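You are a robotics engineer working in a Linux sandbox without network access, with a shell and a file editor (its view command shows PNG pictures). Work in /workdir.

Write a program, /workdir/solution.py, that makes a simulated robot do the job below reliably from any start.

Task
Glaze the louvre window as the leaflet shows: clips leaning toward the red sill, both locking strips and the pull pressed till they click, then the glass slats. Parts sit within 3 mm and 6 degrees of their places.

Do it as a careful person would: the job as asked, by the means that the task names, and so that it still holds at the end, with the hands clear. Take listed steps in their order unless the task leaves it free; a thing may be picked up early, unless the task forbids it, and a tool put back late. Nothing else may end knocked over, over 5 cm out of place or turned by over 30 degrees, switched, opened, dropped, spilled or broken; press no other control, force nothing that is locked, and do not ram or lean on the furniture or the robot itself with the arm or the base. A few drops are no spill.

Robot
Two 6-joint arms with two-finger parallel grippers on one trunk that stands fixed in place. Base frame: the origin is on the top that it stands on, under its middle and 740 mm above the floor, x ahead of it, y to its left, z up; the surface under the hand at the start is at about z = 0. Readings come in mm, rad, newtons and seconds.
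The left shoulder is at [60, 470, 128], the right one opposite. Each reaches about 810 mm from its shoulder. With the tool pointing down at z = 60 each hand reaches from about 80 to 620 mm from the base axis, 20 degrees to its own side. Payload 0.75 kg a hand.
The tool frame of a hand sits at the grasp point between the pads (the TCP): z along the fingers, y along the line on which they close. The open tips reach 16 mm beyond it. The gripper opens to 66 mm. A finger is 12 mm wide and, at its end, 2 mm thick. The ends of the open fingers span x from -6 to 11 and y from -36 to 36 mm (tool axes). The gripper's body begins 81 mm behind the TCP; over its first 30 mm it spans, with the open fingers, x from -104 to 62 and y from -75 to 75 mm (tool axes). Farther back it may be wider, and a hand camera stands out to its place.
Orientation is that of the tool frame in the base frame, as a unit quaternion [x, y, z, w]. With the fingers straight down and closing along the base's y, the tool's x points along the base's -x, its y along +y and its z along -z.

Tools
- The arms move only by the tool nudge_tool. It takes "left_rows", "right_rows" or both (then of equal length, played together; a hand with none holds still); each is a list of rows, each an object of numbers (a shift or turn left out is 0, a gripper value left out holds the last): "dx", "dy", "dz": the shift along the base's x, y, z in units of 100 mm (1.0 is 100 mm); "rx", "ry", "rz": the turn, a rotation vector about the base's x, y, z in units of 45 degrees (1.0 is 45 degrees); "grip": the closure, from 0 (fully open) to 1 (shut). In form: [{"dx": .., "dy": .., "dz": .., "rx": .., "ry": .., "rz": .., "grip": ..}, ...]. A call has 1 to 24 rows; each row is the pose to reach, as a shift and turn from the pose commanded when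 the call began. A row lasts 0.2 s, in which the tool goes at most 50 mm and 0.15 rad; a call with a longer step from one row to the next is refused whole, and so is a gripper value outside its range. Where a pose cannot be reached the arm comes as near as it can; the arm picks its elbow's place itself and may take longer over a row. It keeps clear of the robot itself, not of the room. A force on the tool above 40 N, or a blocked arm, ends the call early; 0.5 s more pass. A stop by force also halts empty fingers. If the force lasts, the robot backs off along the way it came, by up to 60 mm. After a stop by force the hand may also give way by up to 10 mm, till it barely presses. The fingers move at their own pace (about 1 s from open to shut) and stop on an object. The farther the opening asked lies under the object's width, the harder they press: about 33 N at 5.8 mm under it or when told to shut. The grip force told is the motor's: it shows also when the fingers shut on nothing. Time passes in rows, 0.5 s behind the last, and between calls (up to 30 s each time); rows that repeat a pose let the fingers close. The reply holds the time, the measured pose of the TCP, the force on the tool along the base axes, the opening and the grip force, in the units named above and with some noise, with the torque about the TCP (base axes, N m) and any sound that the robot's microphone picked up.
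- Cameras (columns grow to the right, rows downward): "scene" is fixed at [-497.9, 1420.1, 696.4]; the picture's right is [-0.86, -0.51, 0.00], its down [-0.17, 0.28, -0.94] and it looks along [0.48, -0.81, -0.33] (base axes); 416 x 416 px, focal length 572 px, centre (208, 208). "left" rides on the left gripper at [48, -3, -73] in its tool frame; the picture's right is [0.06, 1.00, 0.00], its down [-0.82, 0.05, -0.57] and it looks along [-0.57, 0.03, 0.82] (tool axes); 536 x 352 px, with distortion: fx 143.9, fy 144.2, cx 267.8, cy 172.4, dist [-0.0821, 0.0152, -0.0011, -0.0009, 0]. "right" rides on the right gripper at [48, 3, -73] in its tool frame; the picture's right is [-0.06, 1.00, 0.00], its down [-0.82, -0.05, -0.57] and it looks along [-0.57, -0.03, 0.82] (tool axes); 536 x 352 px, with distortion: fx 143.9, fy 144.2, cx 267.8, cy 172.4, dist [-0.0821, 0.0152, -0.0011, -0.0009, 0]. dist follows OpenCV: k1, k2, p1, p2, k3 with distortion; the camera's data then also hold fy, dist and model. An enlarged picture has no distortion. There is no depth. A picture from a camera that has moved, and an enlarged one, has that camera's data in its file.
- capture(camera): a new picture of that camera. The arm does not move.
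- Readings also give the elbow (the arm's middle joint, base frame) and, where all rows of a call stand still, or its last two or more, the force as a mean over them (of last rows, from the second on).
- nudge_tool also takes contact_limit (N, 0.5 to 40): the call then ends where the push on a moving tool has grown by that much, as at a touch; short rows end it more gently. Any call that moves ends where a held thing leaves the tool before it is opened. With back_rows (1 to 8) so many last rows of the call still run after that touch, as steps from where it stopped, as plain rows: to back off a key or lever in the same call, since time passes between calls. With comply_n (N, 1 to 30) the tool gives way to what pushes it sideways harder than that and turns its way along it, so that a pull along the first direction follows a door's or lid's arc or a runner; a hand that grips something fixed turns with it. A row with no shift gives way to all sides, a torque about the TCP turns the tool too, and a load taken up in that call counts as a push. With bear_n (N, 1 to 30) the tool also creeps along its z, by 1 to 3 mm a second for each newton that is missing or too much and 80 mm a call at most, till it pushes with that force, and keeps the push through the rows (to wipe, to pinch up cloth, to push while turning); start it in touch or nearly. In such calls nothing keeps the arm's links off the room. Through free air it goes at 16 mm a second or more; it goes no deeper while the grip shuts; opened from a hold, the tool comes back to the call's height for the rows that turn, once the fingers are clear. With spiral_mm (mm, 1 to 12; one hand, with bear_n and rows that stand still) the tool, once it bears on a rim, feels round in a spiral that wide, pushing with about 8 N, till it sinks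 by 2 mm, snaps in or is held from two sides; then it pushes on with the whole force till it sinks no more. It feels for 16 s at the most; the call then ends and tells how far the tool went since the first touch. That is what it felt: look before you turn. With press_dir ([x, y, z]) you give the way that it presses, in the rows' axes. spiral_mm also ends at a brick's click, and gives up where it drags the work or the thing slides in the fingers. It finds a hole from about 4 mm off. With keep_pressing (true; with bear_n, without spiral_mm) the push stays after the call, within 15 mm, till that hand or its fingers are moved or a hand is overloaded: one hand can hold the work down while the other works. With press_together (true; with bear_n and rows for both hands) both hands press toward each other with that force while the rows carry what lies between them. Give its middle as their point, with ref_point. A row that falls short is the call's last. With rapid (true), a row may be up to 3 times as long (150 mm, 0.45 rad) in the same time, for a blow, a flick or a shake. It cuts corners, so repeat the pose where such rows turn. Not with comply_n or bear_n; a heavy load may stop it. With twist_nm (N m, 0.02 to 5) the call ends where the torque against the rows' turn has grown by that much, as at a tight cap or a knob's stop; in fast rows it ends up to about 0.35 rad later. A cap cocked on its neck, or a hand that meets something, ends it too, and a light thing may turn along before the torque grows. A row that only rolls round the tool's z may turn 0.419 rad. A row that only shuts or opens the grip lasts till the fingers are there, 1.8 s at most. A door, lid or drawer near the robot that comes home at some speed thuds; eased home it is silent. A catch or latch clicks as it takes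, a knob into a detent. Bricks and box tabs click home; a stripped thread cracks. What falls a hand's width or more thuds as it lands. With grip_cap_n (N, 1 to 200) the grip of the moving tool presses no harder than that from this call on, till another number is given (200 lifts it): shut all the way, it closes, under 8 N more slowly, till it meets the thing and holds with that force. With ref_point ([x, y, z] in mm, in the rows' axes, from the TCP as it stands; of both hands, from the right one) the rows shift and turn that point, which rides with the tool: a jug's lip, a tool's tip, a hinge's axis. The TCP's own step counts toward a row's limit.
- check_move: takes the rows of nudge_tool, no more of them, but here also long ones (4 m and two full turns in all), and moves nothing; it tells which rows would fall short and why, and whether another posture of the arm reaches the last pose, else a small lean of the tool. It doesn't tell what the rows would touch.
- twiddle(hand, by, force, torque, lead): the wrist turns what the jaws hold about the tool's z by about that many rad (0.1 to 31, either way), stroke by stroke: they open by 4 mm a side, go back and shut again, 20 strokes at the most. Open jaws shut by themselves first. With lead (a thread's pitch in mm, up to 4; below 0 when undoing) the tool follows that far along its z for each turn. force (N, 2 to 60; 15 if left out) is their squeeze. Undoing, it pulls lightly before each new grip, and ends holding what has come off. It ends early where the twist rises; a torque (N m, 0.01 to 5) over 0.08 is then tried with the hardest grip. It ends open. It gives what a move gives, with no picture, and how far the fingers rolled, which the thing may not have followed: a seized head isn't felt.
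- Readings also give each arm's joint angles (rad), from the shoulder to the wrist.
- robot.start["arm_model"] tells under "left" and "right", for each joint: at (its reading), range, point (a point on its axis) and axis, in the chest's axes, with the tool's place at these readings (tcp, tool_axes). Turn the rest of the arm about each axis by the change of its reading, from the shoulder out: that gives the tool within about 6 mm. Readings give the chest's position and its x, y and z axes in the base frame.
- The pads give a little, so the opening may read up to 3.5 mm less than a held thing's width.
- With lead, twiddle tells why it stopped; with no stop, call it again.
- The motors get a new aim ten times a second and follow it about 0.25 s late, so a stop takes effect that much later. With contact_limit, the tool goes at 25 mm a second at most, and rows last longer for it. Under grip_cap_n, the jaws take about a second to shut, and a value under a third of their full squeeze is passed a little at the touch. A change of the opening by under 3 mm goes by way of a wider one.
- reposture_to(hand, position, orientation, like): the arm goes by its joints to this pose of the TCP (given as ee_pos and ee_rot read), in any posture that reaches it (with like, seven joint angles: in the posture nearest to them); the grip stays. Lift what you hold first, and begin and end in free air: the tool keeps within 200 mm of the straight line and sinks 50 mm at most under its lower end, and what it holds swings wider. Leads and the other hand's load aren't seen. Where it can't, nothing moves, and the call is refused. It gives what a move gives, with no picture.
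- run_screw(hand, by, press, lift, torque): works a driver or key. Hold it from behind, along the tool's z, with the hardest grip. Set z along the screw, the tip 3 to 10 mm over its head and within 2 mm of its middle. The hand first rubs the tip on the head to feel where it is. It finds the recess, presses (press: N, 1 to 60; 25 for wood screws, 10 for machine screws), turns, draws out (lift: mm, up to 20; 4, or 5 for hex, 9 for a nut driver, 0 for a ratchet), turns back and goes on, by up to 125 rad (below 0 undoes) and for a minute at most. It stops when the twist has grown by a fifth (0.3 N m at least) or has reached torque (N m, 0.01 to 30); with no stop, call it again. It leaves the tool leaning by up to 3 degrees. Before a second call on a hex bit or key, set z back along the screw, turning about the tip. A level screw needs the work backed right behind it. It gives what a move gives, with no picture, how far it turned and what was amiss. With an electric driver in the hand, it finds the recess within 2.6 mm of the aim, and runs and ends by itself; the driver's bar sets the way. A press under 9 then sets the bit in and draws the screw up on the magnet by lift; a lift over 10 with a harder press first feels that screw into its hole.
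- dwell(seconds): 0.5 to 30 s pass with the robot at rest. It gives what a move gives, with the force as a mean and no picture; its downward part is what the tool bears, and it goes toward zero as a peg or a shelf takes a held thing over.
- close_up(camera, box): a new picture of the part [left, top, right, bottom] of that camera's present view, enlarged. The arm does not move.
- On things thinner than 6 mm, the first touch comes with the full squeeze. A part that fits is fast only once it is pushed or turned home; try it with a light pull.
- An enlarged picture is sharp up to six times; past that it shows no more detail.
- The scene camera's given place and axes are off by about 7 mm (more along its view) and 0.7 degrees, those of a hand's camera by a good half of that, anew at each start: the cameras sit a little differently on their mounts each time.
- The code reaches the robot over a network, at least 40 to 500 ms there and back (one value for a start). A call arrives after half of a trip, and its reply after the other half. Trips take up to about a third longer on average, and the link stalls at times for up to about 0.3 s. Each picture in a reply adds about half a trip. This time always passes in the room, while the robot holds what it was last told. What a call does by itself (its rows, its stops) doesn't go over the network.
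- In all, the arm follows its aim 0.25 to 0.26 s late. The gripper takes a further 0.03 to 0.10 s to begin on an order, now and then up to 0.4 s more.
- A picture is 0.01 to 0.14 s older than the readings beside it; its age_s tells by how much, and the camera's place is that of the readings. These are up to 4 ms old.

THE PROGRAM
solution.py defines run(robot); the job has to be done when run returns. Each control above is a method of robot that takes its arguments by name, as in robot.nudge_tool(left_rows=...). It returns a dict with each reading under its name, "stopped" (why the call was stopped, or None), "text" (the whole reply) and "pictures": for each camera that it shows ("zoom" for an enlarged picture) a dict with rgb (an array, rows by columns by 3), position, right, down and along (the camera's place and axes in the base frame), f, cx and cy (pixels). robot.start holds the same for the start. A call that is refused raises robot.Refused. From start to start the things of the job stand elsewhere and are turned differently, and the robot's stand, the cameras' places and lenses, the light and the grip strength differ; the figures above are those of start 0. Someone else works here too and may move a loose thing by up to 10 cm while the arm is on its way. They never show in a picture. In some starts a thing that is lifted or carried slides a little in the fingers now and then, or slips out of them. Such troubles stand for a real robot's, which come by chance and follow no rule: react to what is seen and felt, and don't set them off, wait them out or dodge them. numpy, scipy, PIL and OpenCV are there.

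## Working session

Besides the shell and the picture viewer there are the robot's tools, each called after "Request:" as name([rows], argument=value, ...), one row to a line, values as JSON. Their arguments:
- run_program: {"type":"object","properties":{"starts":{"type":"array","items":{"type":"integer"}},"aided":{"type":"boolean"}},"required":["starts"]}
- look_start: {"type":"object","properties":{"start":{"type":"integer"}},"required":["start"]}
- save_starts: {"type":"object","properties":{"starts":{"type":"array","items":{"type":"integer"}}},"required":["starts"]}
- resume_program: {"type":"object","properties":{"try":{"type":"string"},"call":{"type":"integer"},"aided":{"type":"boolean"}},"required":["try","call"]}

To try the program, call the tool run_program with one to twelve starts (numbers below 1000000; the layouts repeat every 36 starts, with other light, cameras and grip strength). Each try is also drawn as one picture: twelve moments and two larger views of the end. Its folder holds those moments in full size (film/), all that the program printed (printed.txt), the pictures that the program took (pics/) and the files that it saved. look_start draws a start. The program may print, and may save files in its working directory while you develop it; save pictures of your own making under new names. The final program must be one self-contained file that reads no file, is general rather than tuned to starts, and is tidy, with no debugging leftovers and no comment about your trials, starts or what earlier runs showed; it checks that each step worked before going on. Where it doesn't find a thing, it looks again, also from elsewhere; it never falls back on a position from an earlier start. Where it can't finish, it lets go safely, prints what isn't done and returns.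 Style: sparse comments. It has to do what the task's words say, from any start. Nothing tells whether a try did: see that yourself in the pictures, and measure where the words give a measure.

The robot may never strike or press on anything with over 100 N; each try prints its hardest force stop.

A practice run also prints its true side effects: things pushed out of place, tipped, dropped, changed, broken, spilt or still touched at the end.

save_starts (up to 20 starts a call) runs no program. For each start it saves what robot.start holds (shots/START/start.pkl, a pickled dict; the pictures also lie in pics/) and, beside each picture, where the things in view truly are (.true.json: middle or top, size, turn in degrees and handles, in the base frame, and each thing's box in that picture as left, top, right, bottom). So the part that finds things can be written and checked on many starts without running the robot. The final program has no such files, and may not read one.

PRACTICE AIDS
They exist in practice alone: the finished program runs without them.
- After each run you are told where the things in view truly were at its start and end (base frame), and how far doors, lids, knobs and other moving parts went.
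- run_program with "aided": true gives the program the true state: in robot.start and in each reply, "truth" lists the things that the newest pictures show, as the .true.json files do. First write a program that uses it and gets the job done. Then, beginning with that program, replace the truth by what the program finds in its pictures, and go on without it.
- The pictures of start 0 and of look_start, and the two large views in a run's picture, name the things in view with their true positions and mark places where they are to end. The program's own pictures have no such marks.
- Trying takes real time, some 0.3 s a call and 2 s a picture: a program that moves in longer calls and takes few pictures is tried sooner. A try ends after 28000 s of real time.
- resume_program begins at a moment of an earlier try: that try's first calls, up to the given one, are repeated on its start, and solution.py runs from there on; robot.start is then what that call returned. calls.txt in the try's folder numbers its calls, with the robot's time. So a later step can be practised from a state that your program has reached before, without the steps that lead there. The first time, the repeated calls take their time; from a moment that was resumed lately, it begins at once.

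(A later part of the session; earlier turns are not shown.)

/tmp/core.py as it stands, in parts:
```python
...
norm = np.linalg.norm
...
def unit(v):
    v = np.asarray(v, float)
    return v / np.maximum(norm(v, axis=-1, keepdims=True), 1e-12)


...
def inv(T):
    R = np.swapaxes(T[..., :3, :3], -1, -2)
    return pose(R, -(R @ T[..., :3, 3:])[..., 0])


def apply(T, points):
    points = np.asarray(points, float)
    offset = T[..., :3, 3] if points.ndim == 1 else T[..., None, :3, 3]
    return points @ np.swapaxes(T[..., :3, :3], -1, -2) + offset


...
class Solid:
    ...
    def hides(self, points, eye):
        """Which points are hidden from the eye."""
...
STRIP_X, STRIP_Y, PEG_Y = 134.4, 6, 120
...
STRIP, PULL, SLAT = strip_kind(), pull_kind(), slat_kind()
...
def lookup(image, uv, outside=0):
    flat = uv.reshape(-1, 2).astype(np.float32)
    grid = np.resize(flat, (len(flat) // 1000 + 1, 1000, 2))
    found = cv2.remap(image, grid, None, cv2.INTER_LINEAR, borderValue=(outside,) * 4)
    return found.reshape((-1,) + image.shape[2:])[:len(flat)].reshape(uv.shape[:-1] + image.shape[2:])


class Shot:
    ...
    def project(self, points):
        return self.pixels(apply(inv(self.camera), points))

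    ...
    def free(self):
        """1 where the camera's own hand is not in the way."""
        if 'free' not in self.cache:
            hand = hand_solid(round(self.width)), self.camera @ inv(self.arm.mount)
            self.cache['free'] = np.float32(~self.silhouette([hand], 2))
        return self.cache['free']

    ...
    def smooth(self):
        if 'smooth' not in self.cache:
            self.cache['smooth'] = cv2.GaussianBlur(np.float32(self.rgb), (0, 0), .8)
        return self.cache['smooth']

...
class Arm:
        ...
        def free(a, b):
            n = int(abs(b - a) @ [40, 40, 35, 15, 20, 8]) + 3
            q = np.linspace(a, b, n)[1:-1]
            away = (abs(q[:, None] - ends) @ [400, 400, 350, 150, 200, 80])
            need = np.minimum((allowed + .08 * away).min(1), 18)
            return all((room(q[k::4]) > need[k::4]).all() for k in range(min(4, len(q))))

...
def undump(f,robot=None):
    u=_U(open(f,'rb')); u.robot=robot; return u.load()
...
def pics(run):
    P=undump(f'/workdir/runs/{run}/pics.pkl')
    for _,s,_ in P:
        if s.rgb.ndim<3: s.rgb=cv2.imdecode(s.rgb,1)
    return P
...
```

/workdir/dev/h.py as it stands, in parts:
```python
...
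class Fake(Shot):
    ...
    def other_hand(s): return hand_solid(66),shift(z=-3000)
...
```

View /workdir/v/a.png

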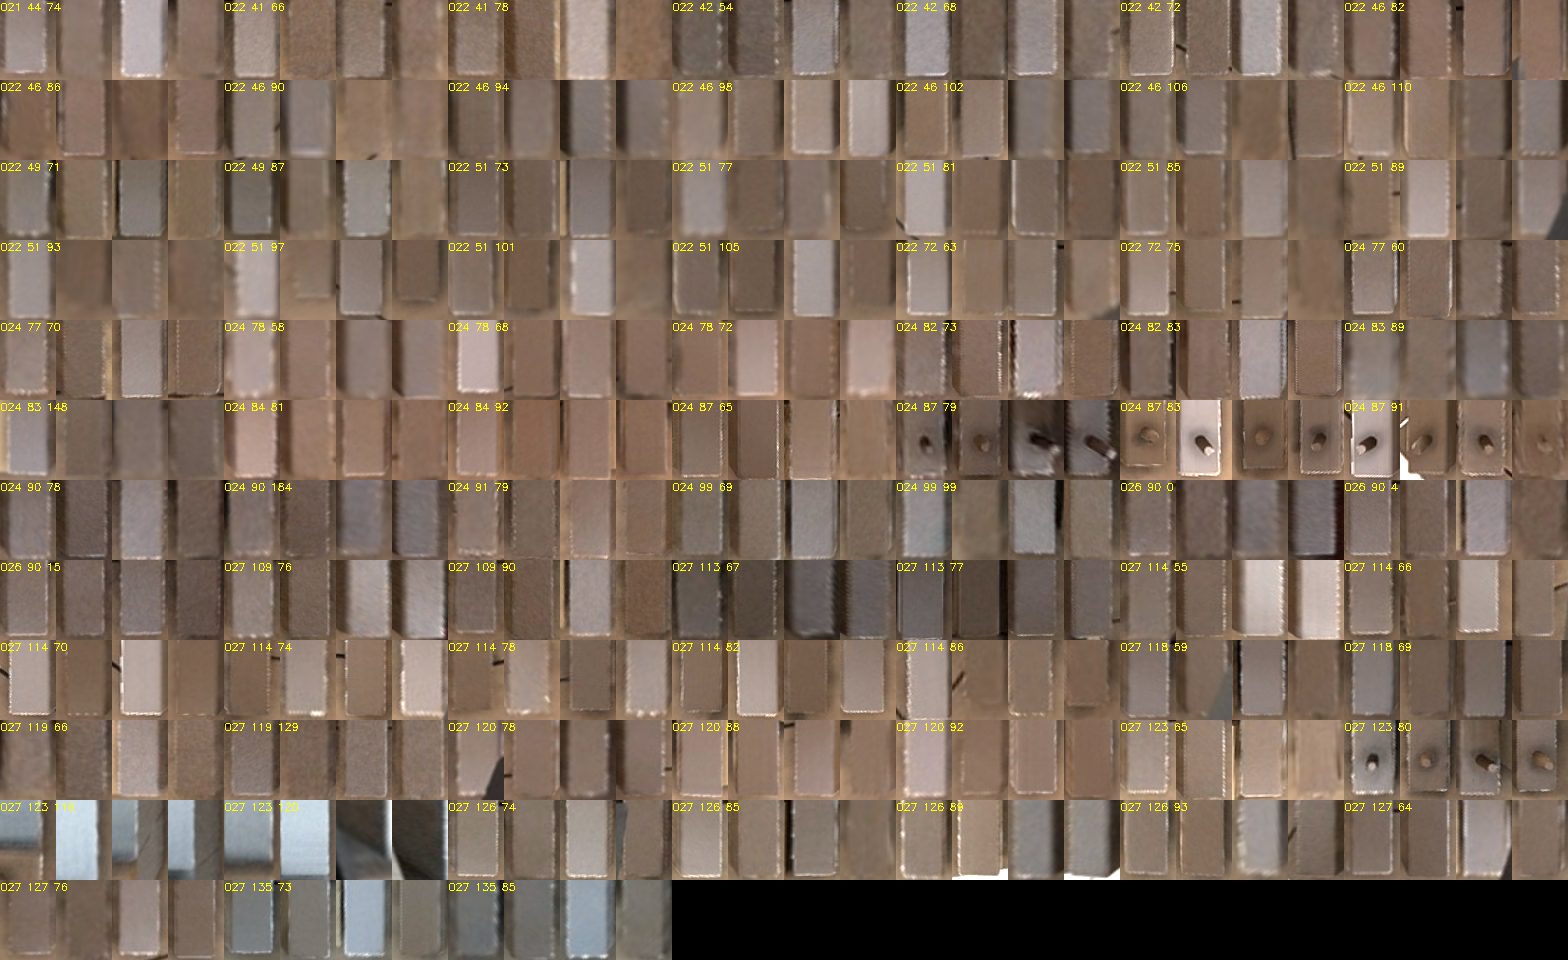

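```bash
cd /workdir/dev && cat > u3.py <<'E'
from h import *
PATCH=np.mgrid[-5:5.1:1,-8:8.1:1,0:1].reshape(3,-1).T
def marks(T,shots,bodies=()):
    out=[]
    for shot,(z,side),y in product(shots,((0,-1),(12,1)),(-PEG_Y,PEG_Y)):
        patch,eye=apply(T,PATCH+(0,y,z)),shot.camera[:3,3]
        uv=shot.project(patch); c=side*unit(eye-patch[93])@T[:3,2]
        if c>.3 and lookup(shot.free(),uv).min()>.99 and not any(s.hides(apply(inv(at),patch),apply(inv(at),eye)).any() for s,at in list(bodies)+[shot.other_hand()]):
            g=np.log(lookup(shot.smooth(),uv).mean(1)+10)
            out.append((side,round(c,2),round(shot.f/norm(eye-patch[93])*c,2),round(float(g.std()),3)))
    return out
rows=[]
for f in sorted(glob.glob('/workdir/runs/02[4-7]*/pics.pkl')):
    run=f.split('/')[-2]
    P=undump(f); i=0
    while i<len(P):
        tag,s,b=P[i]; n=2 if i+1<len(P) and P[i+1][0]==tag and P[i+1][1].arm is not s.arm or tag.startswith('seek') else 1
        if tag.split()[0] in('seek','check_grip','examine') and b[0][0] is STRIP.solid and float(tag.split()[1])>.62:
            shots=[p[1] for p in P[i:i+n]]
            for s in shots:
                if s.rgb.ndim<3: s.rgb=cv2.imdecode(s.rgb,1)
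            m=marks(b[0][1],shots)
            rows.append((run,i,tag,m))
        i+=n
for run,i,tag,m in rows:
    if any(v[3]>.03 or v[0]<0 for v in m): print(run,i,tag,[(a,float(b),float(c),d) for a,b,c,d in m])
print(len(rows),np.bincount([len(r[3]) for r in rows if r[2][0]=='c']),np.bincount([len(r[3]) for r in rows if r[2][0]=='s']))
E
OMP_NUM_THREADS=1 python3 u3.py
```

```text
024_start77 60 seek 0.98 [(1, 0.9, 0.97, 0.033), (1, 0.89, 0.95, 0.013), (1, 0.8, 0.64, 0.015), (1, 0.76, 0.59, 0.01)]
024_start77 66 check_grip 0.85 [(1, 0.57, 0.48, 0.032), (1, 0.54, 0.44, 0.032), (1, 0.48, 0.53, 0.016)]
024_start77 87 check_grip 0.72 [(1, 0.5, 0.35, 0.017), (1, 0.5, 0.35, 0.032)]
024_start77 89 check_grip 0.84 [(1, 0.51, 0.35, 0.164), (1, 0.52, 0.36, 0.024), (1, 0.69, 1.03, 0.035)]
024_start77 93 check_grip 0.76 [(1, 0.52, 0.36, 0.115), (1, 0.53, 0.37, 0.024), (1, 0.68, 0.98, 0.032)]
024_start77 95 examine 0.82 [(1, 0.68, 0.95, 0.039)]
024_start77 99 check_grip 0.83 [(1, 0.58, 0.51, 0.012), (1, 0.56, 0.47, 0.011), (1, 0.68, 0.98, 0.033)]
024_start78 64 check_grip 0.79 [(1, 0.62, 0.46, 0.015), (1, 0.59, 0.42, 0.057), (1, 0.63, 0.86, 0.042)]
024_start78 132 check_grip 0.91 [(1, 0.51, 0.42, 0.041), (1, 0.94, 1.44, 0.007)]
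024_start78 144 examine 0.88 [(1, 0.5, 0.58, 0.047)]
024_start78 146 check_grip 0.73 [(1, 0.74, 0.94, 0.011), (1, 0.47, 0.56, 0.044)]
024_start78 148 check_grip 0.76 [(1, 0.76, 0.92, 0.013), (1, 0.48, 0.57, 0.053)]
024_start82 79 check_grip 0.83 [(1, 0.62, 0.7, 0.023), (1, 0.62, 0.68, 0.031)]
024_start82 87 check_grip 0.79 [(1, 0.69, 0.58, 0.008), (1, 0.57, 0.4, 0.01), (1, 0.5, 0.53, 0.06)]
024_start82 89 check_grip 0.87 [(1, 0.68, 0.56, 0.01), (1, 0.58, 0.4, 0.009), (1, 0.49, 0.52, 0.086)]
024_start83 93 check_grip 0.72 [(1, 0.49, 0.43, 0.008), (1, 0.52, 0.49, 0.035)]
024_start83 96 check_grip 0.82 [(1, 0.46, 0.42, 0.025), (1, 0.5, 0.48, 0.06)]
024_start83 98 check_grip 0.79 [(1, 0.51, 0.45, 0.014), (1, 0.54, 0.5, 0.046)]
024_start83 100 check_grip 0.82 [(1, 0.49, 0.47, 0.065)]
024_start83 102 check_grip 0.81 [(1, 0.51, 0.45, 0.01), (1, 0.54, 0.51, 0.047)]
024_start83 104 check_grip 0.80 [(1, 0.49, 0.47, 0.065)]
024_start83 106 check_grip 0.79 [(1, 0.51, 0.46, 0.012), (1, 0.54, 0.51, 0.05)]
024_start83 108 check_grip 0.78 [(1, 0.49, 0.48, 0.063)]
024_start83 111 check_grip 0.82 [(1, 0.51, 0.45, 0.015), (1, 0.55, 0.52, 0.038)]
024_start83 115 check_grip 0.70 [(1, 0.59, 0.7, 0.034)]
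024_start83 117 check_grip 0.71 [(1, 0.59, 0.69, 0.036)]
024_start83 130 check_grip 0.76 [(1, 0.54, 0.73, 0.065), (1, 0.51, 0.66, 0.01)]
024_start83 133 check_grip 0.67 [(1, 0.58, 0.75, 0.031), (1, 0.55, 0.66, 0.013)]
024_start83 156 check_grip 0.83 [(1, 0.39, 0.35, 0.017), (1, 0.4, 0.37, 0.082), (1, 0.49, 0.49, 0.009)]
024_start83 158 check_grip 0.74 [(1, 0.46, 0.41, 0.019), (1, 0.46, 0.41, 0.052), (1, 0.49, 0.49, 0.008)]
024_start84 85 check_grip 0.89 [(1, 0.68, 0.54, 0.006), (1, 0.68, 0.53, 0.009), (1, 0.59, 0.72, 0.095)]
024_start84 87 check_grip 0.91 [(1, 0.66, 0.52, 0.007), (1, 0.65, 0.5, 0.006), (1, 0.6, 0.73, 0.085)]
024_start84 100 seek 0.80 [(1, 0.54, 0.61, 0.031), (1, 0.52, 0.55, 0.022)]
024_start87 71 check_grip 0.84 [(1, 0.49, 0.57, 0.041), (1, 0.48, 0.55, 0.009)]
024_start87 74 check_grip 0.80 [(1, 0.59, 0.67, 0.253), (1, 0.57, 0.63, 0.006)]
024_start87 79 seek 0.94 [(-1, 0.87, 0.6, 0.177), (-1, 0.89, 0.62, 0.114), (-1, 0.58, 0.41, 0.363), (-1, 0.56, 0.39, 0.27)]
024_start87 83 seek 0.97 [(1, 0.85, 1.01, 0.136), (1, 0.8, 0.88, 0.34), (1, 0.91, 0.96, 0.074), (1, 0.87, 0.88, 0.21)]
024_start87 91 seek 0.86 [(-1, 0.82, 0.87, 0.374), (-1, 0.77, 0.76, 0.154), (-1, 0.85, 0.59, 0.233), (-1, 0.89, 0.64, 0.064)]
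024_start87 100 check_grip 0.88 [(1, 0.56, 0.66, 0.017), (1, 0.54, 0.59, 0.018), (1, 0.47, 0.53, 0.035)]
024_start90 90 check_grip 0.80 [(1, 0.7, 0.63, 0.033), (1, 0.57, 0.41, 0.021)]
024_start90 110 check_grip 0.74 [(1, 0.57, 0.71, 0.039), (1, 0.45, 0.43, 0.018)]
024_start90 114 examine 0.89 [(1, 0.4, 0.41, 0.031)]
024_start90 180 check_grip 0.78 [(1, 0.65, 0.63, 0.025), (1, 0.5, 0.38, 0.013), (1, 0.3, 0.23, 0.031)]
024_start90 191 check_grip 0.72 [(1, 0.45, 0.34, 0.039), (1, 0.47, 0.37, 0.019)]
024_start91 140 check_grip 0.65 [(1, 0.55, 0.49, 0.009), (1, 0.55, 0.51, 0.041)]
024_start91 143 check_grip 0.78 [(1, 0.59, 0.53, 0.008), (1, 0.61, 0.55, 0.05), (1, 0.62, 0.79, 0.016)]
024_start91 145 examine 0.88 [(1, 0.34, 0.22, 0.068), (1, 0.33, 0.2, 0.175), (1, 0.62, 0.77, 0.02)]
024_start91 147 check_grip 0.88 [(1, 0.56, 0.51, 0.008), (1, 0.55, 0.5, 0.064)]
024_start91 150 check_grip 0.78 [(1, 0.56, 0.5, 0.011), (1, 0.55, 0.49, 0.048), (1, 0.62, 0.8, 0.019)]
024_start91 154 check_grip 0.78 [(1, 0.55, 0.42, 0.01), (1, 0.5, 0.35, 0.041), (1, 0.62, 0.8, 0.026)]
024_start91 156 check_grip 0.83 [(1, 0.56, 0.42, 0.01), (1, 0.51, 0.35, 0.127), (1, 0.61, 0.78, 0.017)]
024_start91 158 check_grip 0.86 [(1, 0.52, 0.4, 0.012), (1, 0.47, 0.33, 0.049)]
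024_start91 161 check_grip 0.79 [(1, 0.57, 0.43, 0.01), (1, 0.52, 0.35, 0.118), (1, 0.6, 0.76, 0.017)]
024_start91 166 check_grip 0.86 [(1, 0.54, 0.47, 0.012), (1, 0.54, 0.45, 0.046), (1, 0.61, 0.78, 0.019)]
024_start91 168 check_grip 0.76 [(1, 0.55, 0.45, 0.013), (1, 0.55, 0.45, 0.057), (1, 0.62, 0.79, 0.024)]
024_start91 174 examine 0.86 [(1, 0.63, 0.79, 0.034)]
024_start91 176 check_grip 0.85 [(1, 0.43, 0.46, 0.008), (1, 0.46, 0.52, 0.043)]
024_start91 178 check_grip 0.79 [(1, 0.52, 0.55, 0.01), (1, 0.54, 0.6, 0.072), (1, 0.62, 0.8, 0.018)]
024_start91 180 check_grip 0.82 [(1, 0.47, 0.51, 0.01), (1, 0.49, 0.55, 0.068)]
024_start91 182 check_grip 0.81 [(1, 0.52, 0.56, 0.011), (1, 0.54, 0.59, 0.08), (1, 0.61, 0.77, 0.018)]
024_start91 187 check_grip 0.76 [(1, 0.51, 0.57, 0.011), (1, 0.56, 0.69, 0.081)]
024_start91 192 examine 0.89 [(1, 0.39, 0.35, 0.014), (1, 0.38, 0.34, 0.11), (1, 0.65, 0.85, 0.031)]
024_start91 196 check_grip 0.82 [(1, 0.59, 0.71, 0.01), (1, 0.55, 0.61, 0.047)]
024_start91 199 check_grip 0.78 [(1, 0.64, 0.77, 0.01), (1, 0.59, 0.64, 0.384), (1, 0.64, 0.82, 0.04)]
024_start91 201 examine 0.88 [(1, 0.65, 0.87, 0.036)]
024_start99 77 check_grip 0.79 [(1, 0.67, 0.75, 0.01), (1, 0.7, 1.01, 0.036)]
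024_start99 81 check_grip 0.76 [(1, 0.68, 0.77, 0.008), (1, 0.7, 1.02, 0.032)]
024_start99 93 check_grip 0.71 [(1, 0.59, 0.49, 0.033), (1, 0.62, 0.52, 0.013), (1, 0.59, 0.68, 0.033)]
024_start99 95 check_grip 0.80 [(1, 0.64, 0.51, 0.114), (1, 0.65, 0.54, 0.022), (1, 0.6, 0.7, 0.041)]
026_start90 4 seek 0.90 [(1, 0.86, 0.86, 0.031), (1, 0.83, 0.8, 0.016), (1, 0.82, 0.56, 0.019), (1, 0.91, 0.7, 0.015)]
026_start90 11 check_grip 0.81 [(1, 0.63, 0.5, 0.015), (1, 0.6, 0.45, 0.039)]
027_start109 76 seek 0.94 [(1, 0.83, 0.82, 0.019), (1, 0.87, 0.91, 0.021), (1, 0.56, 0.64, 0.027), (1, 0.54, 0.61, 0.031)]
027_start109 80 check_grip 0.84 [(1, 0.46, 0.41, 0.015), (1, 0.47, 0.44, 0.063), (1, 0.6, 0.72, 0.02)]
027_start109 82 check_grip 0.82 [(1, 0.48, 0.42, 0.019), (1, 0.51, 0.48, 0.088), (1, 0.61, 0.75, 0.015)]
027_start109 84 check_grip 0.82 [(1, 0.5, 0.43, 0.016), (1, 0.53, 0.49, 0.087), (1, 0.62, 0.77, 0.017)]
027_start109 86 check_grip 0.84 [(1, 0.5, 0.44, 0.022), (1, 0.52, 0.47, 0.086), (1, 0.62, 0.77, 0.017)]
027_start109 94 check_grip 0.76 [(1, 0.47, 0.46, 0.067), (1, 0.47, 0.46, 0.01), (1, 0.43, 0.45, 0.015)]
027_start109 96 check_grip 0.75 [(1, 0.55, 0.52, 0.033), (1, 0.54, 0.5, 0.015), (1, 0.43, 0.45, 0.021)]
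027_start113 73 check_grip 0.84 [(1, 0.55, 0.55, 0.037), (1, 0.52, 0.48, 0.008), (1, 0.32, 0.25, 0.01)]
027_start114 60 check_grip 0.72 [(1, 0.62, 0.54, 0.019), (1, 0.59, 0.49, 0.102)]
027_start114 62 check_grip 0.84 [(1, 0.65, 0.56, 0.014), (1, 0.62, 0.51, 0.428)]
027_start114 139 examine 0.71 [(-1, 0.37, 0.31, 0.597)]
027_start114 156 check_grip 0.84 [(1, 0.54, 0.62, 0.035), (1, 0.94, 1.84, 0.016)]
027_start114 161 check_grip 0.71 [(1, 0.54, 0.63, 0.041), (1, 0.94, 1.87, 0.014)]
027_start114 163 check_grip 0.80 [(1, 0.52, 0.61, 0.046), (1, 0.93, 1.96, 0.013)]
027_start114 166 check_grip 0.77 [(1, 0.54, 0.62, 0.103), (1, 0.94, 1.89, 0.012)]
027_start114 168 examine 0.69 [(-1, 0.3, 0.22, 0.572)]
027_start118 59 seek 0.91 [(1, 0.81, 0.75, 0.03), (1, 0.9, 0.73, 0.033), (1, 0.89, 0.73, 0.011)]
027_start118 73 check_grip 0.83 [(1, 0.53, 0.48, 0.022), (1, 0.44, 0.32, 0.033), (1, 0.5, 0.53, 0.062)]
027_start118 75 check_grip 0.82 [(1, 0.58, 0.5, 0.016), (1, 0.48, 0.35, 0.038), (1, 0.5, 0.53, 0.068)]
027_start119 70 check_grip 0.79 [(1, 0.59, 0.52, 0.183), (1, 0.54, 0.44, 0.012)]
027_start119 72 check_grip 0.85 [(1, 0.55, 0.43, 0.036), (1, 0.71, 1.03, 0.033)]
027_start119 74 check_grip 0.81 [(1, 0.58, 0.53, 0.19), (1, 0.52, 0.42, 0.034)]
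027_start119 76 check_grip 0.84 [(1, 0.59, 0.52, 0.245), (1, 0.53, 0.42, 0.043), (1, 0.71, 1.05, 0.033)]
027_start119 78 check_grip 0.83 [(1, 0.56, 0.5, 0.063), (1, 0.5, 0.4, 0.043)]
027_start119 80 check_grip 0.83 [(1, 0.58, 0.5, 0.255), (1, 0.52, 0.41, 0.042), (1, 0.72, 1.06, 0.042)]
027_start119 82 check_grip 0.83 [(1, 0.55, 0.48, 0.176), (1, 0.49, 0.39, 0.044)]
027_start119 84 check_grip 0.84 [(1, 0.54, 0.43, 0.029), (1, 0.72, 1.08, 0.04)]
027_start119 86 check_grip 0.85 [(1, 0.56, 0.49, 0.287), (1, 0.52, 0.41, 0.038)]
027_start119 88 check_grip 0.82 [(1, 0.58, 0.49, 0.25), (1, 0.54, 0.42, 0.032), (1, 0.72, 1.1, 0.043)]
027_start119 90 examine 0.93 [(1, 0.74, 1.07, 0.039)]
027_start119 93 check_grip 0.70 [(1, 0.55, 0.61, 0.042)]
027_start119 97 check_grip 0.71 [(1, 0.62, 0.73, 0.38), (1, 0.56, 0.59, 0.045), (1, 0.73, 1.12, 0.043)]
027_start119 99 check_grip 0.70 [(1, 0.59, 0.71, 0.328), (1, 0.53, 0.57, 0.044), (1, 0.74, 1.14, 0.045)]
027_start119 103 check_grip 0.72 [(1, 0.56, 0.6, 0.045), (1, 0.74, 1.14, 0.053)]
027_start119 105 check_grip 0.67 [(1, 0.54, 0.58, 0.049)]
027_start119 109 check_grip 0.71 [(1, 0.56, 0.61, 0.041)]
027_start119 111 check_grip 0.64 [(1, 0.55, 0.6, 0.05)]
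027_start119 117 examine 0.96 [(1, 0.77, 1.15, 0.051)]
027_start119 125 check_grip 0.83 [(1, 0.52, 0.41, 0.028), (1, 0.53, 0.42, 0.004), (1, 0.66, 0.85, 0.034)]
027_start119 129 seek 0.89 [(1, 0.85, 1.01, 0.032), (1, 0.79, 0.86, 0.021), (1, 0.89, 0.94, 0.017), (1, 0.84, 0.83, 0.019)]
027_start119 133 check_grip 0.83 [(1, 0.54, 0.46, 0.032), (1, 0.46, 0.32, 0.008), (1, 0.51, 0.53, 0.023)]
027_start119 135 check_grip 0.81 [(1, 0.58, 0.48, 0.031), (1, 0.5, 0.35, 0.007), (1, 0.51, 0.52, 0.019)]
027_start120 82 check_grip 0.85 [(1, 0.5, 0.39, 0.05), (1, 0.55, 0.49, 0.018), (1, 0.58, 0.69, 0.094)]
027_start120 84 check_grip 0.85 [(1, 0.55, 0.43, 0.291), (1, 0.6, 0.52, 0.01), (1, 0.58, 0.69, 0.083)]
027_start123 72 check_grip 0.86 [(1, 0.49, 0.36, 0.059), (1, 0.51, 0.39, 0.025)]
027_start123 74 check_grip 0.85 [(1, 0.54, 0.37, 0.078), (1, 0.57, 0.42, 0.021), (1, 0.65, 0.9, 0.029)]
027_start123 76 check_grip 0.88 [(1, 0.52, 0.36, 0.11), (1, 0.55, 0.4, 0.013), (1, 0.65, 0.89, 0.032)]
027_start123 80 seek 0.91 [(1, 0.9, 0.75, 0.243), (1, 0.92, 0.78, 0.111), (1, 0.77, 0.82, 0.281), (1, 0.75, 0.77, 0.139)]
027_start123 84 check_grip 0.74 [(1, 0.48, 0.39, 0.186), (1, 0.48, 0.39, 0.149), (1, 0.66, 0.88, 0.203)]
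027_start123 86 check_grip 0.83 [(1, 0.52, 0.42, 0.223), (1, 0.51, 0.41, 0.14), (1, 0.66, 0.88, 0.22)]
027_start123 110 seek 0.70 [(1, 0.81, 0.55, 0.072), (1, 0.87, 0.64, 0.043), (1, 0.97, 0.92, 0.075), (1, 0.73, 0.52, 0.144)]
027_start123 116 seek 0.80 [(-1, 0.93, 0.98, 0.177), (-1, 0.91, 0.95, 0.02), (-1, 0.83, 0.79, 0.126), (-1, 0.93, 1.0, 0.266)]
027_start123 120 seek 0.99 [(-1, 0.88, 0.86, 0.082), (-1, 0.94, 0.99, 0.027), (-1, 0.69, 0.5, 0.159), (-1, 0.69, 0.49, 0.036)]
027_start126 79 check_grip 0.74 [(1, 0.53, 0.4, 0.009), (1, 0.72, 0.74, 0.025), (1, 0.65, 0.84, 0.046)]
027_start126 85 seek 0.95 [(1, 0.82, 0.79, 0.033), (1, 0.82, 0.79, 0.007), (1, 0.92, 0.63, 0.016), (1, 0.89, 0.59, 0.009)]
027_start126 99 check_grip 0.86 [(1, 0.57, 0.66, 0.057), (1, 0.49, 0.48, 0.015), (1, 0.66, 0.87, 0.027)]
027_start126 101 check_grip 0.82 [(1, 0.62, 0.68, 0.04), (1, 0.54, 0.52, 0.014), (1, 0.67, 0.87, 0.039)]
027_start127 70 check_grip 0.80 [(1, 0.53, 0.58, 0.069), (1, 0.54, 0.61, 0.01), (1, 0.68, 0.89, 0.029)]
027_start127 72 check_grip 0.82 [(1, 0.6, 0.66, 0.11), (1, 0.61, 0.68, 0.008), (1, 0.68, 0.91, 0.032)]
027_start127 84 check_grip 0.80 [(1, 0.62, 0.51, 0.031), (1, 0.56, 0.41, 0.012), (1, 0.69, 0.84, 0.016)]
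027_start135 79 check_grip 0.88 [(1, 0.5, 0.39, 0.06), (1, 0.5, 0.4, 0.016)]
027_start135 81 check_grip 0.86 [(1, 0.52, 0.41, 0.049), (1, 0.53, 0.41, 0.013), (1, 0.69, 1.01, 0.029)]
325 [ 2 72 81 78] [ 0  0  1  4 50]
```

```bash
cd /workdir && grep -n "passed its limit" -B9 runs/027_start113/log.txt | grep -v sight | cut -c1-190 | sed -n 1,42p; echo; grep -n "passed its limit" -B7 runs/027_start120/log.txt | grep -v sight | cut -c1-190 | sed -n 1,24p;  grep -n "passed its limit" -B7 runs/027_start126/log.txt | grep -v sight | cut -c1-190 | sed -n 1,22p
```

```text
510-== mark k11 call 514
511-> fill #514 t978 cpu78 11
512-> pick #514 t978 cpu78
513-> locate #514 t978 cpu78 ('slat', [209.0, 442.0, 55.0])
514-   seek slat 0.68 [207.  467.2  53.6] tilt 0 low 8.6 pic 124
515-   plan 5.3 left [12.  0. 27.] [-0.77  0.   -0.64] 5 18
516-   #522 l approach w15.3 z102.8 miss [ 9.2 -1.2  1.7] [ 1.5 -0.2  0.8] F [18.  3. -6.]
517-   fit approach slat q 0.68 d [2.09 0.88 9.01] [-0.02 -0.14  0.11] pic 126
518-   #524 l grasp w16.7 z102.7 miss [ 8.3 10.7  6. ] [ 2.9 -1.7  0.5] F [ 6. 21. 18.]
519:   #525 nudge_tool | stopped in row 7 (left hand): the force on the tool passed its limit at 40 N (the readings are from after the stop); the commanded pose is now the measured one | sto
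520:!!  the left arm stopped: stopped in row 7 (left hand): the force on the tool passed its limit at 40 N (the readings are from after the stop); the commanded pose is now the measured one
521-> recover #527 t1001 cpu79
522-   #529 l back_off w17.7 z110.3 miss [-1.6 -0.8  0.1] [-0.1  0.1 -0.1] F [-2. -7. -0.]
523-> pick #529 t1004 cpu79
524-> locate #529 t1004 cpu79 ('slat', [209.0, 468.0, 54.0])
525-   seek slat 0.76 [207.6 457.2  52.3] tilt 0 low 7.1 pic 128
526-   plan 5.5 left [-12.   0.  27.] [ 0.77 -0.   -0.64] 5 18
527-   #536 l approach w15.3 z103.2 miss [8.8 0.6 2. ] [-1.3 -0.3 -0.8] F [17. -5. -7.]
528-   fit approach slat q 0.74 d [1.25 0.57 7.62] [0.   0.27 0.21] pic 130
529-   #538 l grasp w16.3 z102.5 miss [  8.4 -12.1   7.1] [-3.1 -2.  -0.6] F [  9. -23.  20.]
530:   #539 nudge_tool | stopped in row 7 (left hand): the force on the tool passed its limit at 40 N (the readings are from after the stop); the commanded pose is now the measured one | sto
531:!!  the left arm stopped: stopped in row 7 (left hand): the force on the tool passed its limit at 40 N (the readings are from after the stop); the commanded pose is now the measured one
532-> recover #541 t1023 cpu80
533-   #543 l back_off w17.6 z109.1 miss [-1.7  0.3  0.1] [ 0.2  0.2 -0. ] F [-2.  5. -1.]
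534-> pick #543 t1026 cpu80
535-> locate #543 t1026 cpu80 ('slat', [209.0, 458.0, 53.0])
536-   seek slat 0.72 [207.8 463.2  52.5] tilt 1 low 7.4 pic 132
537-   plan 5.4 left [-12.   0.  27.] [ 0.77 -0.   -0.64] 5 18
538-   #550 l approach w15.7 z103.3 miss [9.3 1.4 2. ] [-1.3  0.1 -1. ] F [19. -4. -6.]
539-   fit approach slat q 0.72 d [1.12 1.21 6.23] [ 0.1  -0.4   0.11] pic 134
540-   #552 l grasp w17.1 z102.5 miss [  9.7 -13.5   8.7] [-3.2 -2.1 -0.6] F [  9. -27.  28.]
541:   #553 nudge_tool | stopped in row 7 (left hand): the force on the tool passed its limit at 41 N (the readings are from after the stop); the commanded pose is now the measured one | sto
542:!!  the left arm stopped: stopped in row 7 (left hand): the force on the tool passed its limit at 41 N (the readings are from after the stop); the commanded pose is now the measured one
--
544-   #557 l back_off w18.2 z107.5 miss [0.1 1.4 0.3] [0.1 0.3 0.3] F [-2.  5. -2.]
545-> pick #557 t1046 cpu81
546-> locate #557 t1046 cpu81 ('slat', [209.0, 464.0, 52.0])
547-   seek slat 0.73 [208.1 469.8  52.3] tilt 0 low 7.0 pic 136
548-   plan 5.1 left [12.  0. 27.] [-0.77  0.   -0.64] 5 18
549-   #565 l approach w15.0 z102.9 miss [ 8.4 -0.6  1. ] [1.6 0.4 0.8] F [19.  4. -5.]
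550-   fit approach slat q 0.61 d [1.21 0.53 7.37] [ 0.04 -0.07 -0.06] pic 138
551-   fit approach slat q 0.73 d [ 1.06 -2.93  7.05] [ 0.06 -0.51 -0.17] pic 140

505-   plan 4.0 left [-0.  0. 27.] [-0.77  0.   -0.64] 5 18
506-   #508 l approach w15.6 z102.3 miss [8.3 1.1 1.3] [ 1.7 -0.3  0.5] F [21.  3. -6.]
507-   fit approach slat q 0.86 d [0.78 1.71 8.38] [ 0.2  -0.23  0.04] pic 126
508-   #510 l grasp w16.8 z102.1 miss [ 7.9 13.4  6.1] [ 3.2 -0.6 -0.3] F [12. 14.  4.]
509-   #511 l settle w17.8 z101.9 miss [ 8.6 11.4 11.7] [ 3.3  0.7 -0.2] F [ 1. 10. 22.]
510-   #512 l settle w17.5 z101.8 miss [ 8.5 11.1 11.7] [ 3.3  0.7 -0.5] F [ 4. 12. 21.]
511-   #513 l settle w17.5 z101.8 miss [ 8.5 11.1 11.6] [ 3.3  0.9 -0.7] F [ 1.  8. 22.]
512:   #514 nudge_tool | stopped in row 12 (left hand): the force on the tool passed its limit at 46 N (the readings are from after the stop); the commanded pose is now the measured one | st
513:!!  the left arm stopped: stopped in row 12 (left hand): the force on the tool passed its limit at 46 N (the readings are from after the stop); the commanded pose is now the measured one
--
519-   plan 4.0 left [-0.  0. 27.] [-0.77  0.   -0.64] 5 18
520-   #525 l approach w14.9 z101.8 miss [ 8.  -0.7  0.4] [1.5 0.5 0.2] F [20.  1. -7.]
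521-   fit approach slat q 0.85 d [0.71 1.71 7.88] [ 0.49 -0.22  0.08] pic 130
522-   #527 l grasp w17.0 z101.3 miss [8.2 9.9 5.5] [ 3.3 -0.8 -0.2] F [ 6. 18. 14.]
523-   #528 l settle w17.8 z100.7 miss [ 8.8  6.2 10.7] [ 3.1  1.  -0.5] F [ 2. 17. 32.]
524-   #529 l settle w17.5 z100.6 miss [ 8.8  5.9 10.6] [ 3.   1.2 -0.6] F [ 3. 18. 34.]
525-   #530 l settle w17.3 z100.6 miss [ 8.7  5.6 10.6] [ 3.1  1.3 -0.7] F [ 4. 16. 32.]
526:   #531 nudge_tool | stopped in row 7 (left hand): the force on the tool passed its limit at 40 N (the readings are from after the stop); the commanded pose is now the measured one | sto
527:!!  the left arm stopped: stopped in row 7 (left hand): the force on the tool passed its limit at 40 N (the readings are from after the stop); the commanded pose is now the measured one
--
533-   plan 4.0 left [-0.  0. 27.] [-0.77  0.   -0.64] 5 18
534-   #542 l approach w14.9 z102.2 miss [ 7.2 -1.2  0.5] [ 1.7  0.3 -0.1] F [25.  1. -5.]
535-   fit approach slat q 0.83 d [0.03 0.01 6.49] [0.23 0.2  0.16] pic 134
536-   #544 l grasp w17.3 z101.9 miss [ 8.4 14.7  7.3] [ 3.2  0.3 -1. ] F [ 9. 17. 18.]
555-> recover #576 t1142 cpu92
556-> pick #577 t1144 cpu92
557-> locate #577 t1144 cpu92 ('slat', [198.0, 463.0, 51.0])
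558-   seek slat 0.80 [198.2 464.3  51.6] tilt 0 low 6.4 pic 140
559-   plan 6.9 left [-24.   0.  27.] [ 0.77 -0.   -0.64] 5 18
560-   #584 l approach w14.7 z102.1 miss [ 8.6 -0.4  0.6] [-1.5 -0.4 -0.8] F [17. -7. -5.]
561-   fit approach slat q 0.73 d [0.03 2.09 2.8 ] [-0.59 -0.24 -0.04] pic 142
562:   #586 nudge_tool | stopped in row 4 (left hand): the force on the tool passed its limit at 40 N (the readings are from after the stop); the commanded pose is now the measured one | sto
563:!!  the left arm stopped: stopped in row 4 (left hand): the force on the tool passed its limit at 40 N (the readings are from after the stop); the commanded pose is now the measured one
--
565-   #590 l back_off w16.2 z104.2 miss [-0.9 -0.5  0.1] [0.1 0.2 0.3] F [-1.  6. -1.]
566-> pick #590 t1161 cpu93
567-> locate #590 t1161 cpu93 ('slat', [198.0, 466.0, 48.0])
568-   seek slat 0.96 [198.7 464.8  51.3] tilt 0 low 6.1 pic 144
569-   plan 6.7 left [-24.   0.  27.] [ 0.77 -0.   -0.64] 5 18
570-   #597 l approach w15.4 z102.0 miss [ 8.5 -0.4  0.9] [-1.4 -0.1 -0.6] F [15. -7. -3.]
571-   fit approach slat q 0.70 d [-0.2  -0.28  3.15] [-0.66 -0.62 -0.2 ] pic 146
572:   #599 nudge_tool | stopped in row 4 (left hand): the force on the tool passed its limit at 40 N (the readings are from after the stop); the commanded pose is now the measured one | sto
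573:!!  the left arm stopped: stopped in row 4 (left hand): the force on the tool passed its limit at 40 N (the readings are from after the stop); the commanded pose is now the measured one
--
575-   #603 l back_off w16.2 z103.5 miss [-0.1  0.2 -0.1] [-0.  -0.2  0.1] F [-2.  6. -1.]
576-> pick #603 t1178 cpu94
```

```bash
cd /workdir && awk '/mark k7/{p=1} /mark k8/{p=0} p' runs/027_start114/log.txt | grep -v "sight\|settle\|grasp\|approach\|back_off" | cut -c1-150 | head -150
```

```text
== mark k7 call 287
> fill #287 t573 cpu59 7
> pick #287 t573 cpu60
> locate #287 t573 cpu60 ('strip', [602.0, -215.0, 8.0])
   seek strip 0.98 [ 597.8 -216.1   12. ] tilt 3 low 2.0 pic 66
   plan 9.0 right [ 0. 36.  8.] [-0.   -0.64 -0.77] 21 34
   width 19.9 of 21.0
   bring right [inf inf inf]
> lay_down #301 t602 cpu61 right
   #303 r lay_down w19.9 z18.7 miss [-0.3  1.2  0.8] [-0.4 -0.1 -0.1] F [ 2. -1.  5.]
!!  the strip was not held so that it could go in
> recover #305 t614 cpu62
> pick #306 t616 cpu62
> locate #306 t616 cpu62 ('strip', [529.0, -404.0, 11.0])
   seek strip 0.91 [ 525.8 -404.5    9.8] tilt 1 low -0.2 pic 70
   plan 7.5 right [0. 8. 8.] [-0.   -0.64 -0.77] 21 34
   width 19.9 of 21.0
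   bring right [inf inf inf]
> lay_down #321 t646 cpu63 right
   #324 r lay_down w19.9 z20.9 miss [ 1.2 -1.1  3.2] [ 0.2 -0.2 -0.1] F [5. 1. 8.]
!!  the strip was not held so that it could go in
> recover #326 t661 cpu64
> pick #327 t663 cpu64
> locate #327 t663 cpu64 ('strip', [413.0, -419.0, 14.0])
   seek strip 0.97 [ 414.8 -418.8   10.6] tilt 1 low 0.3 pic 74
   plan 7.8 right [0. 8. 8.] [-0.   -0.64 -0.77] 21 34
   width 19.9 of 21.0
   bring right [inf inf inf]
> lay_down #341 t687 cpu66 right
   #343 r lay_down w19.9 z20.0 miss [ 0.5 -0.2  1.4] [ 0.2 -0.   0.1] F [2. 2. 5.]
!!  the strip was not held so that it could go in
> recover #345 t697 cpu66
> pick #346 t698 cpu66
> locate #346 t698 cpu66 ('strip', [425.0, -394.0, 12.0])
   seek strip 0.88 [ 423.8 -393.    14.2] tilt 1 low 3.8 pic 78
   plan 7.6 right [-0. -8.  8.] [ 0.    0.64 -0.77] 21 34
   width 19.9 of 21.0
   bring right [inf inf inf]
> lay_down #359 t723 cpu67 right
   #361 r lay_down w19.9 z19.7 miss [ 2.  -1.7  1.2] [-0.2  0.1  0.5] F [ 1. -1.  5.]
!!  the strip was not held so that it could go in
> recover #363 t733 cpu68
> pick #364 t735 cpu68
> locate #364 t735 cpu68 ('strip', [390.0, -401.0, 12.0])
   seek strip 0.98 [ 390.7 -402.6   12.5] tilt 0 low 2.3 pic 82
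   plan 7.5 right [0. 8. 8.] [-0.   -0.64 -0.77] 21 34
   width 19.9 of 21.0
   bring right [inf inf inf]
> lay_down #377 t760 cpu70 right
   #379 r lay_down w19.9 z18.7 miss [0.  0.1 0.3] [-0.1  0.  -0.1] F [ 2. -2.  4.]
!!  the strip was not held so that it could go in
> recover #381 t774 cpu70
> pick #382 t776 cpu70
> locate #382 t776 cpu70 ('strip', [535.0, -381.0, 11.0])
   seek strip 0.93 [ 533.2 -384.6   15.7] tilt 1 low 5.7 pic 86
   plan 7.5 right [0. 8. 8.] [-0.   -0.64 -0.77] 21 34
   width 19.9 of 21.0
   bring right [ inf 7.48]
> hand_over #396 t798 cpu72 right
   width 19.9 of 21.0
   bring left [2.8]
> insert #409 t824 cpu72 left 7
   #412 l insert w19.9 z63.8 miss [ 1.1 -1.  -1.1] [-0.1  0.1 -0.4] F [ 1. -0.  4.]
   fit check_grip strip q 0.33 d [-0.41  1.45  2.9 ] [ 0.54 -2.07 -0.22] pic 92
   fit check_grip strip q 0.94 d [-0.47  6.85  3.43] [ 0.72 -3.17 -0.19] pic 94
   tips [[1.3, -5.9, 18.2], [0.2, -5.9, 20.5]]
   #416 l enter_pegs w19.9 z57.2 miss [ 0.2  0.  -0.6] [-0.  -0.1 -0.4] F [ 3. -0.  4.]
   #418 l enter_pegs w19.9 z47.9 miss [-0.4 -0.1  1.1] [-0.1 -0.2 -0.1] F [-1.  2.  9.]
   heights [3.66 4.63]
   fit check_grip strip q 0.92 d [-0.26 -0.4  -0.32] [-0.19 -2.54  0.03] pic 96
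   tips [[1.0, 0.4, 4.1], [0.8, 0.4, 4.5]]
   #421 l insert w19.9 z48.5 miss [ 1.9 -3.6  7.4] [-0.4 -1.  -0.2] F [ 0.  8. 20.]
   heights [2.67 6.97]
   #422 l insert w19.9 z62.8 miss [-0.5 -0.7 -1. ] [0.3 0.1 0. ] F [-1.  0. -8.]
   fit check_grip strip q 0.90 d [-0.6   0.58  0.44] [-0.4  -2.98 -0.07] pic 100
   tips [[2.2, 1.5, 17.9], [2.6, 1.5, 20.7]]
   #425 l enter_pegs w19.9 z57.3 miss [-0.6  0.9 -0.3] [ 0.   0.1 -0.3] F [ 4. -0.  1.]
   #427 l enter_pegs w19.9 z51.1 miss [ 0.1 -2.2  4.5] [-0.1 -0.8  0.4] F [-3.  3. 15.]
   heights [6.22 9.39]
   #428 l enter_pegs w19.9 z51.1 miss [ 1.8 -3.9  4.6] [-0.7 -0.7  0.2] F [ 6. -5.  2.]
   wiggled [6.29 9.48]
   #429 l enter_pegs w19.9 z48.9 miss [ 0.1 -1.4  2.3] [ 0.1 -0.1  0.3] F [-6.  8.  1.]
   wiggled [5.18 5.54]
   fit check_grip strip q 0.86 d [-0.19 -0.31 -0.62] [-0.14 -2.17  0.35] pic 102
   tips [[2.7, -0.2, 5.5], [2.8, -0.2, 5.0]]
   #432 l swing w19.9 z49.9 miss [ 1.5 -2.9  3.8] [-0.4 -0.6  0.6] F [ 6. -6.  0.]
   fit check_grip strip q 0.71 d [-0.28  1.13 -0.81] [-1.13 -2.06  0.27] pic 106
   tips [[4.4, -1.2, 6.3], [3.2, -1.2, 3.8]]
   #435 l swing w19.9 z50.1 miss [ 3.7 -2.5  3.5] [-0.7 -0.5  0.5] F [ 9. -7. -2.]
   fit check_grip strip q 0.82 d [ 0.15 -0.04 -0.01] [-0.31 -0.75  0.31] pic 110
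   tips [[5.1, -1.3, 5.4], [0.5, -1.4, 6.2]]
   #438 l insert w19.9 z60.9 miss [ 0.   0.4 -1.9] [ 0.   0.1 -0.2] F [ 0.  1. -8.]
   fit check_grip strip q 0.88 d [-0.27 -0.38  0.36] [ 0.25 -0.16 -0.25] pic 112
   tips [[4.4, 0.1, 15.6], [-0.5, 0.0, 18.0]]
   #441 l enter_pegs w19.9 z57.8 miss [-0.5 -0.7 -0.4] [ 0.2 -0.   0.2] F [-7.  6.  1.]
   #445 l enter_pegs w19.9 z51.0 miss [-0.2 -2.9  3.7] [-0.2 -0.6  0.3] F [-4.  4. 12.]
   heights [5.76 8.12]
   #446 l enter_pegs w19.9 z50.7 miss [ 0.5 -3.6  3.4] [-0.3 -0.7  0.1] F [ 4. -4.  1.]
   wiggled [5.15 8.23]
   #447 l enter_pegs w19.9 z49.9 miss [ 0.1 -1.8  2.6] [-0.2 -0.3  0.5] F [-6. 10.  4.]
   wiggled [5.32 6.05]
   fit check_grip strip q 0.84 d [ 0.52  0.18 -1.02] [-1.56 -1.14  0.27] pic 114
   tips [[1.8, -0.1, 7.8], [3.1, -0.2, 2.2]]
   #450 l swing w19.9 z50.4 miss [ 1.5 -1.5  3.7] [-0.4 -0.4 -0.1] F [ 6. -6. -1.]
   fit check_grip strip q 0.81 d [ 0.05 -0.09  0.33] [-0.77  0.7   0.82] pic 118
   tips [[5.1, -0.8, 7.3], [-1.1, -0.9, 6.4]]
   #453 l insert w19.9 z60.5 miss [ 0.5  0.  -2.1] [-0.1  0.1 -0.2] F [ 0. -0. -8.]
   fit check_grip strip q 0.78 d [-0.24  0.4   0.31] [ 0.58  0.72 -0.19] pic 120
   tips [[4.1, -0.1, 15.5], [-2.5, -0.2, 18.0]]
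   #456 l enter_pegs w19.9 z57.8 miss [-0.6  0.1 -0.2] [-0.2 -0.2  0.1] F [-7.  5.  2.]
   #460 l enter_pegs w19.9 z51.0 miss [-0.9 -1.9  4. ] [-0.  -0.6  0.3] F [-3.  5. 14.]
   heights [6.18 8.25]
   #461 l enter_pegs w19.9 z51.0 miss [ 0.9 -3.9  4.1] [-0.5 -0.7  0.3] F [ 5. -7.  1.]
   wiggled [5.85 8.73]
   #462 l enter_pegs w19.9 z50.3 miss [ 1.3 -2.7  3.3] [-0.5 -0.3  0.5] F [-4. 10.  5.]
   wiggled [5.92 6.88]
   #463 l enter_pegs w19.9 z50.3 miss [ 0.9 -0.9  3.3] [-0.1 -0.4  0. ] F [-6. 10.  4.]
   wiggled [5.72 7.23]
   fit check_grip strip q 0.81 d [ 0.08 -0.46 -0.35] [-1.79  0.24 -0.32] pic 124
   tips [[2.7, 0.4, 9.4], [3.5, 0.4, 3.2]]
   #466 l swing w19.9 z50.4 miss [ 0.8 -3.4  4.8] [-0.2 -0.7  0.8] F [ 6. -5.  2.]
   fit check_grip strip q 0.92 d [ 0.46  0.18 -0.34] [-1.94  0.1   0.7 ] pic 129
   tips [[2.0, -1.4, 9.3], [3.4, -1.5, 3.8]]
   #469 l swing w19.9 z50.1 miss [ 4.1 -2.3  4.8] [-0.7 -0.6  0. ] F [ 8. -7. -2.]
   fit check_grip strip q 0.90 d [-0.02  0.41 -0.05] [-0.69  0.05  0.24] pic 133
   tips [[5.0, -0.9, 7.4], [-1.3, -1.0, 7.7]]
   #472 l insert w19.9 z60.0 miss [ 1.1 -1.2 -1.1] [0.1 0.3 0.1] F [-2. -2. -6.]
   fit check_grip strip q 0.85 d [-0.28  0.22 -0.05] [ 0.4   0.01 -0.16] pic 135
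   tips [[3.6, 0.8, 15.9], [-2.3, 0.7, 18.1]]
   #475 l enter_pegs w19.9 z58.0 miss [-0.4 -0.8  0.8] [-0.  -0.1  0.5] F [-8.  6.  2.]
   #479 l enter_pegs w19.9 z51.2 miss [ 2.2 -1.8  5. ] [-0.6 -0.5  0.2] F [ 0.  3. 11.]
   heights [7.11 9.12]
   #480 l enter_pegs w19.9 z51.2 miss [ 1.6 -3.1  5. ] [-0.6 -0.7  0.1] F [ 5. -6. -1.]
   wiggled [6.7  9.83]
   #481 l enter_pegs w19.9 z51.4 miss [ 2.4 -2.4  5.1] [-0.7 -0.5  0.1] F [-4.  8.  6.]
   wiggled [7.04 9.63]
   #482 l enter_pegs w19.9 z51.1 miss [ 0.6 -2.1  4.9] [-0.2 -0.9 -0.4] F [-9.  6.  7.]
   wiggled [ 6.24 10.27]
   fit check_grip strip q 0.89 d [ 0.15 -0.63 -0.3 ] [-1.05  0.32  0.39] pic 137
   tips [[0.2, 2.1, 8.2], [-2.1, 2.1, 7.6]]
   #485 l insert w19.9 z60.1 miss [-0.6  0.  -1.4] [ 0.1  0.  -0.1] F [-2. -0. -7.]
!!  the strip does not go in
> recover #485 t947 cpu81
   regain 0.81 0 0 [ 0.67 -2.12 -0.01  0.02  0.01  0.27]
   examine 0.71 [-0.57 -0.91  0.44  0.11 -0.76  0.22] pic 139
   bring left [8.31  inf]
> insert #497 t971 cpu85 left 7
   #500 l insert w19.9 z61.0 miss [ 0.7  0.4 -0.6] [-0.   0.2  0.1] F [ 1. -2.  4.]
   fit check_grip strip q 0.79 d [-0.11 -0.04  0.39] [ 0.39  2.84 -0.25] pic 141
   tips [[0.3, -0.8, 16.0], [0.8, -0.8, 17.2]]
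```

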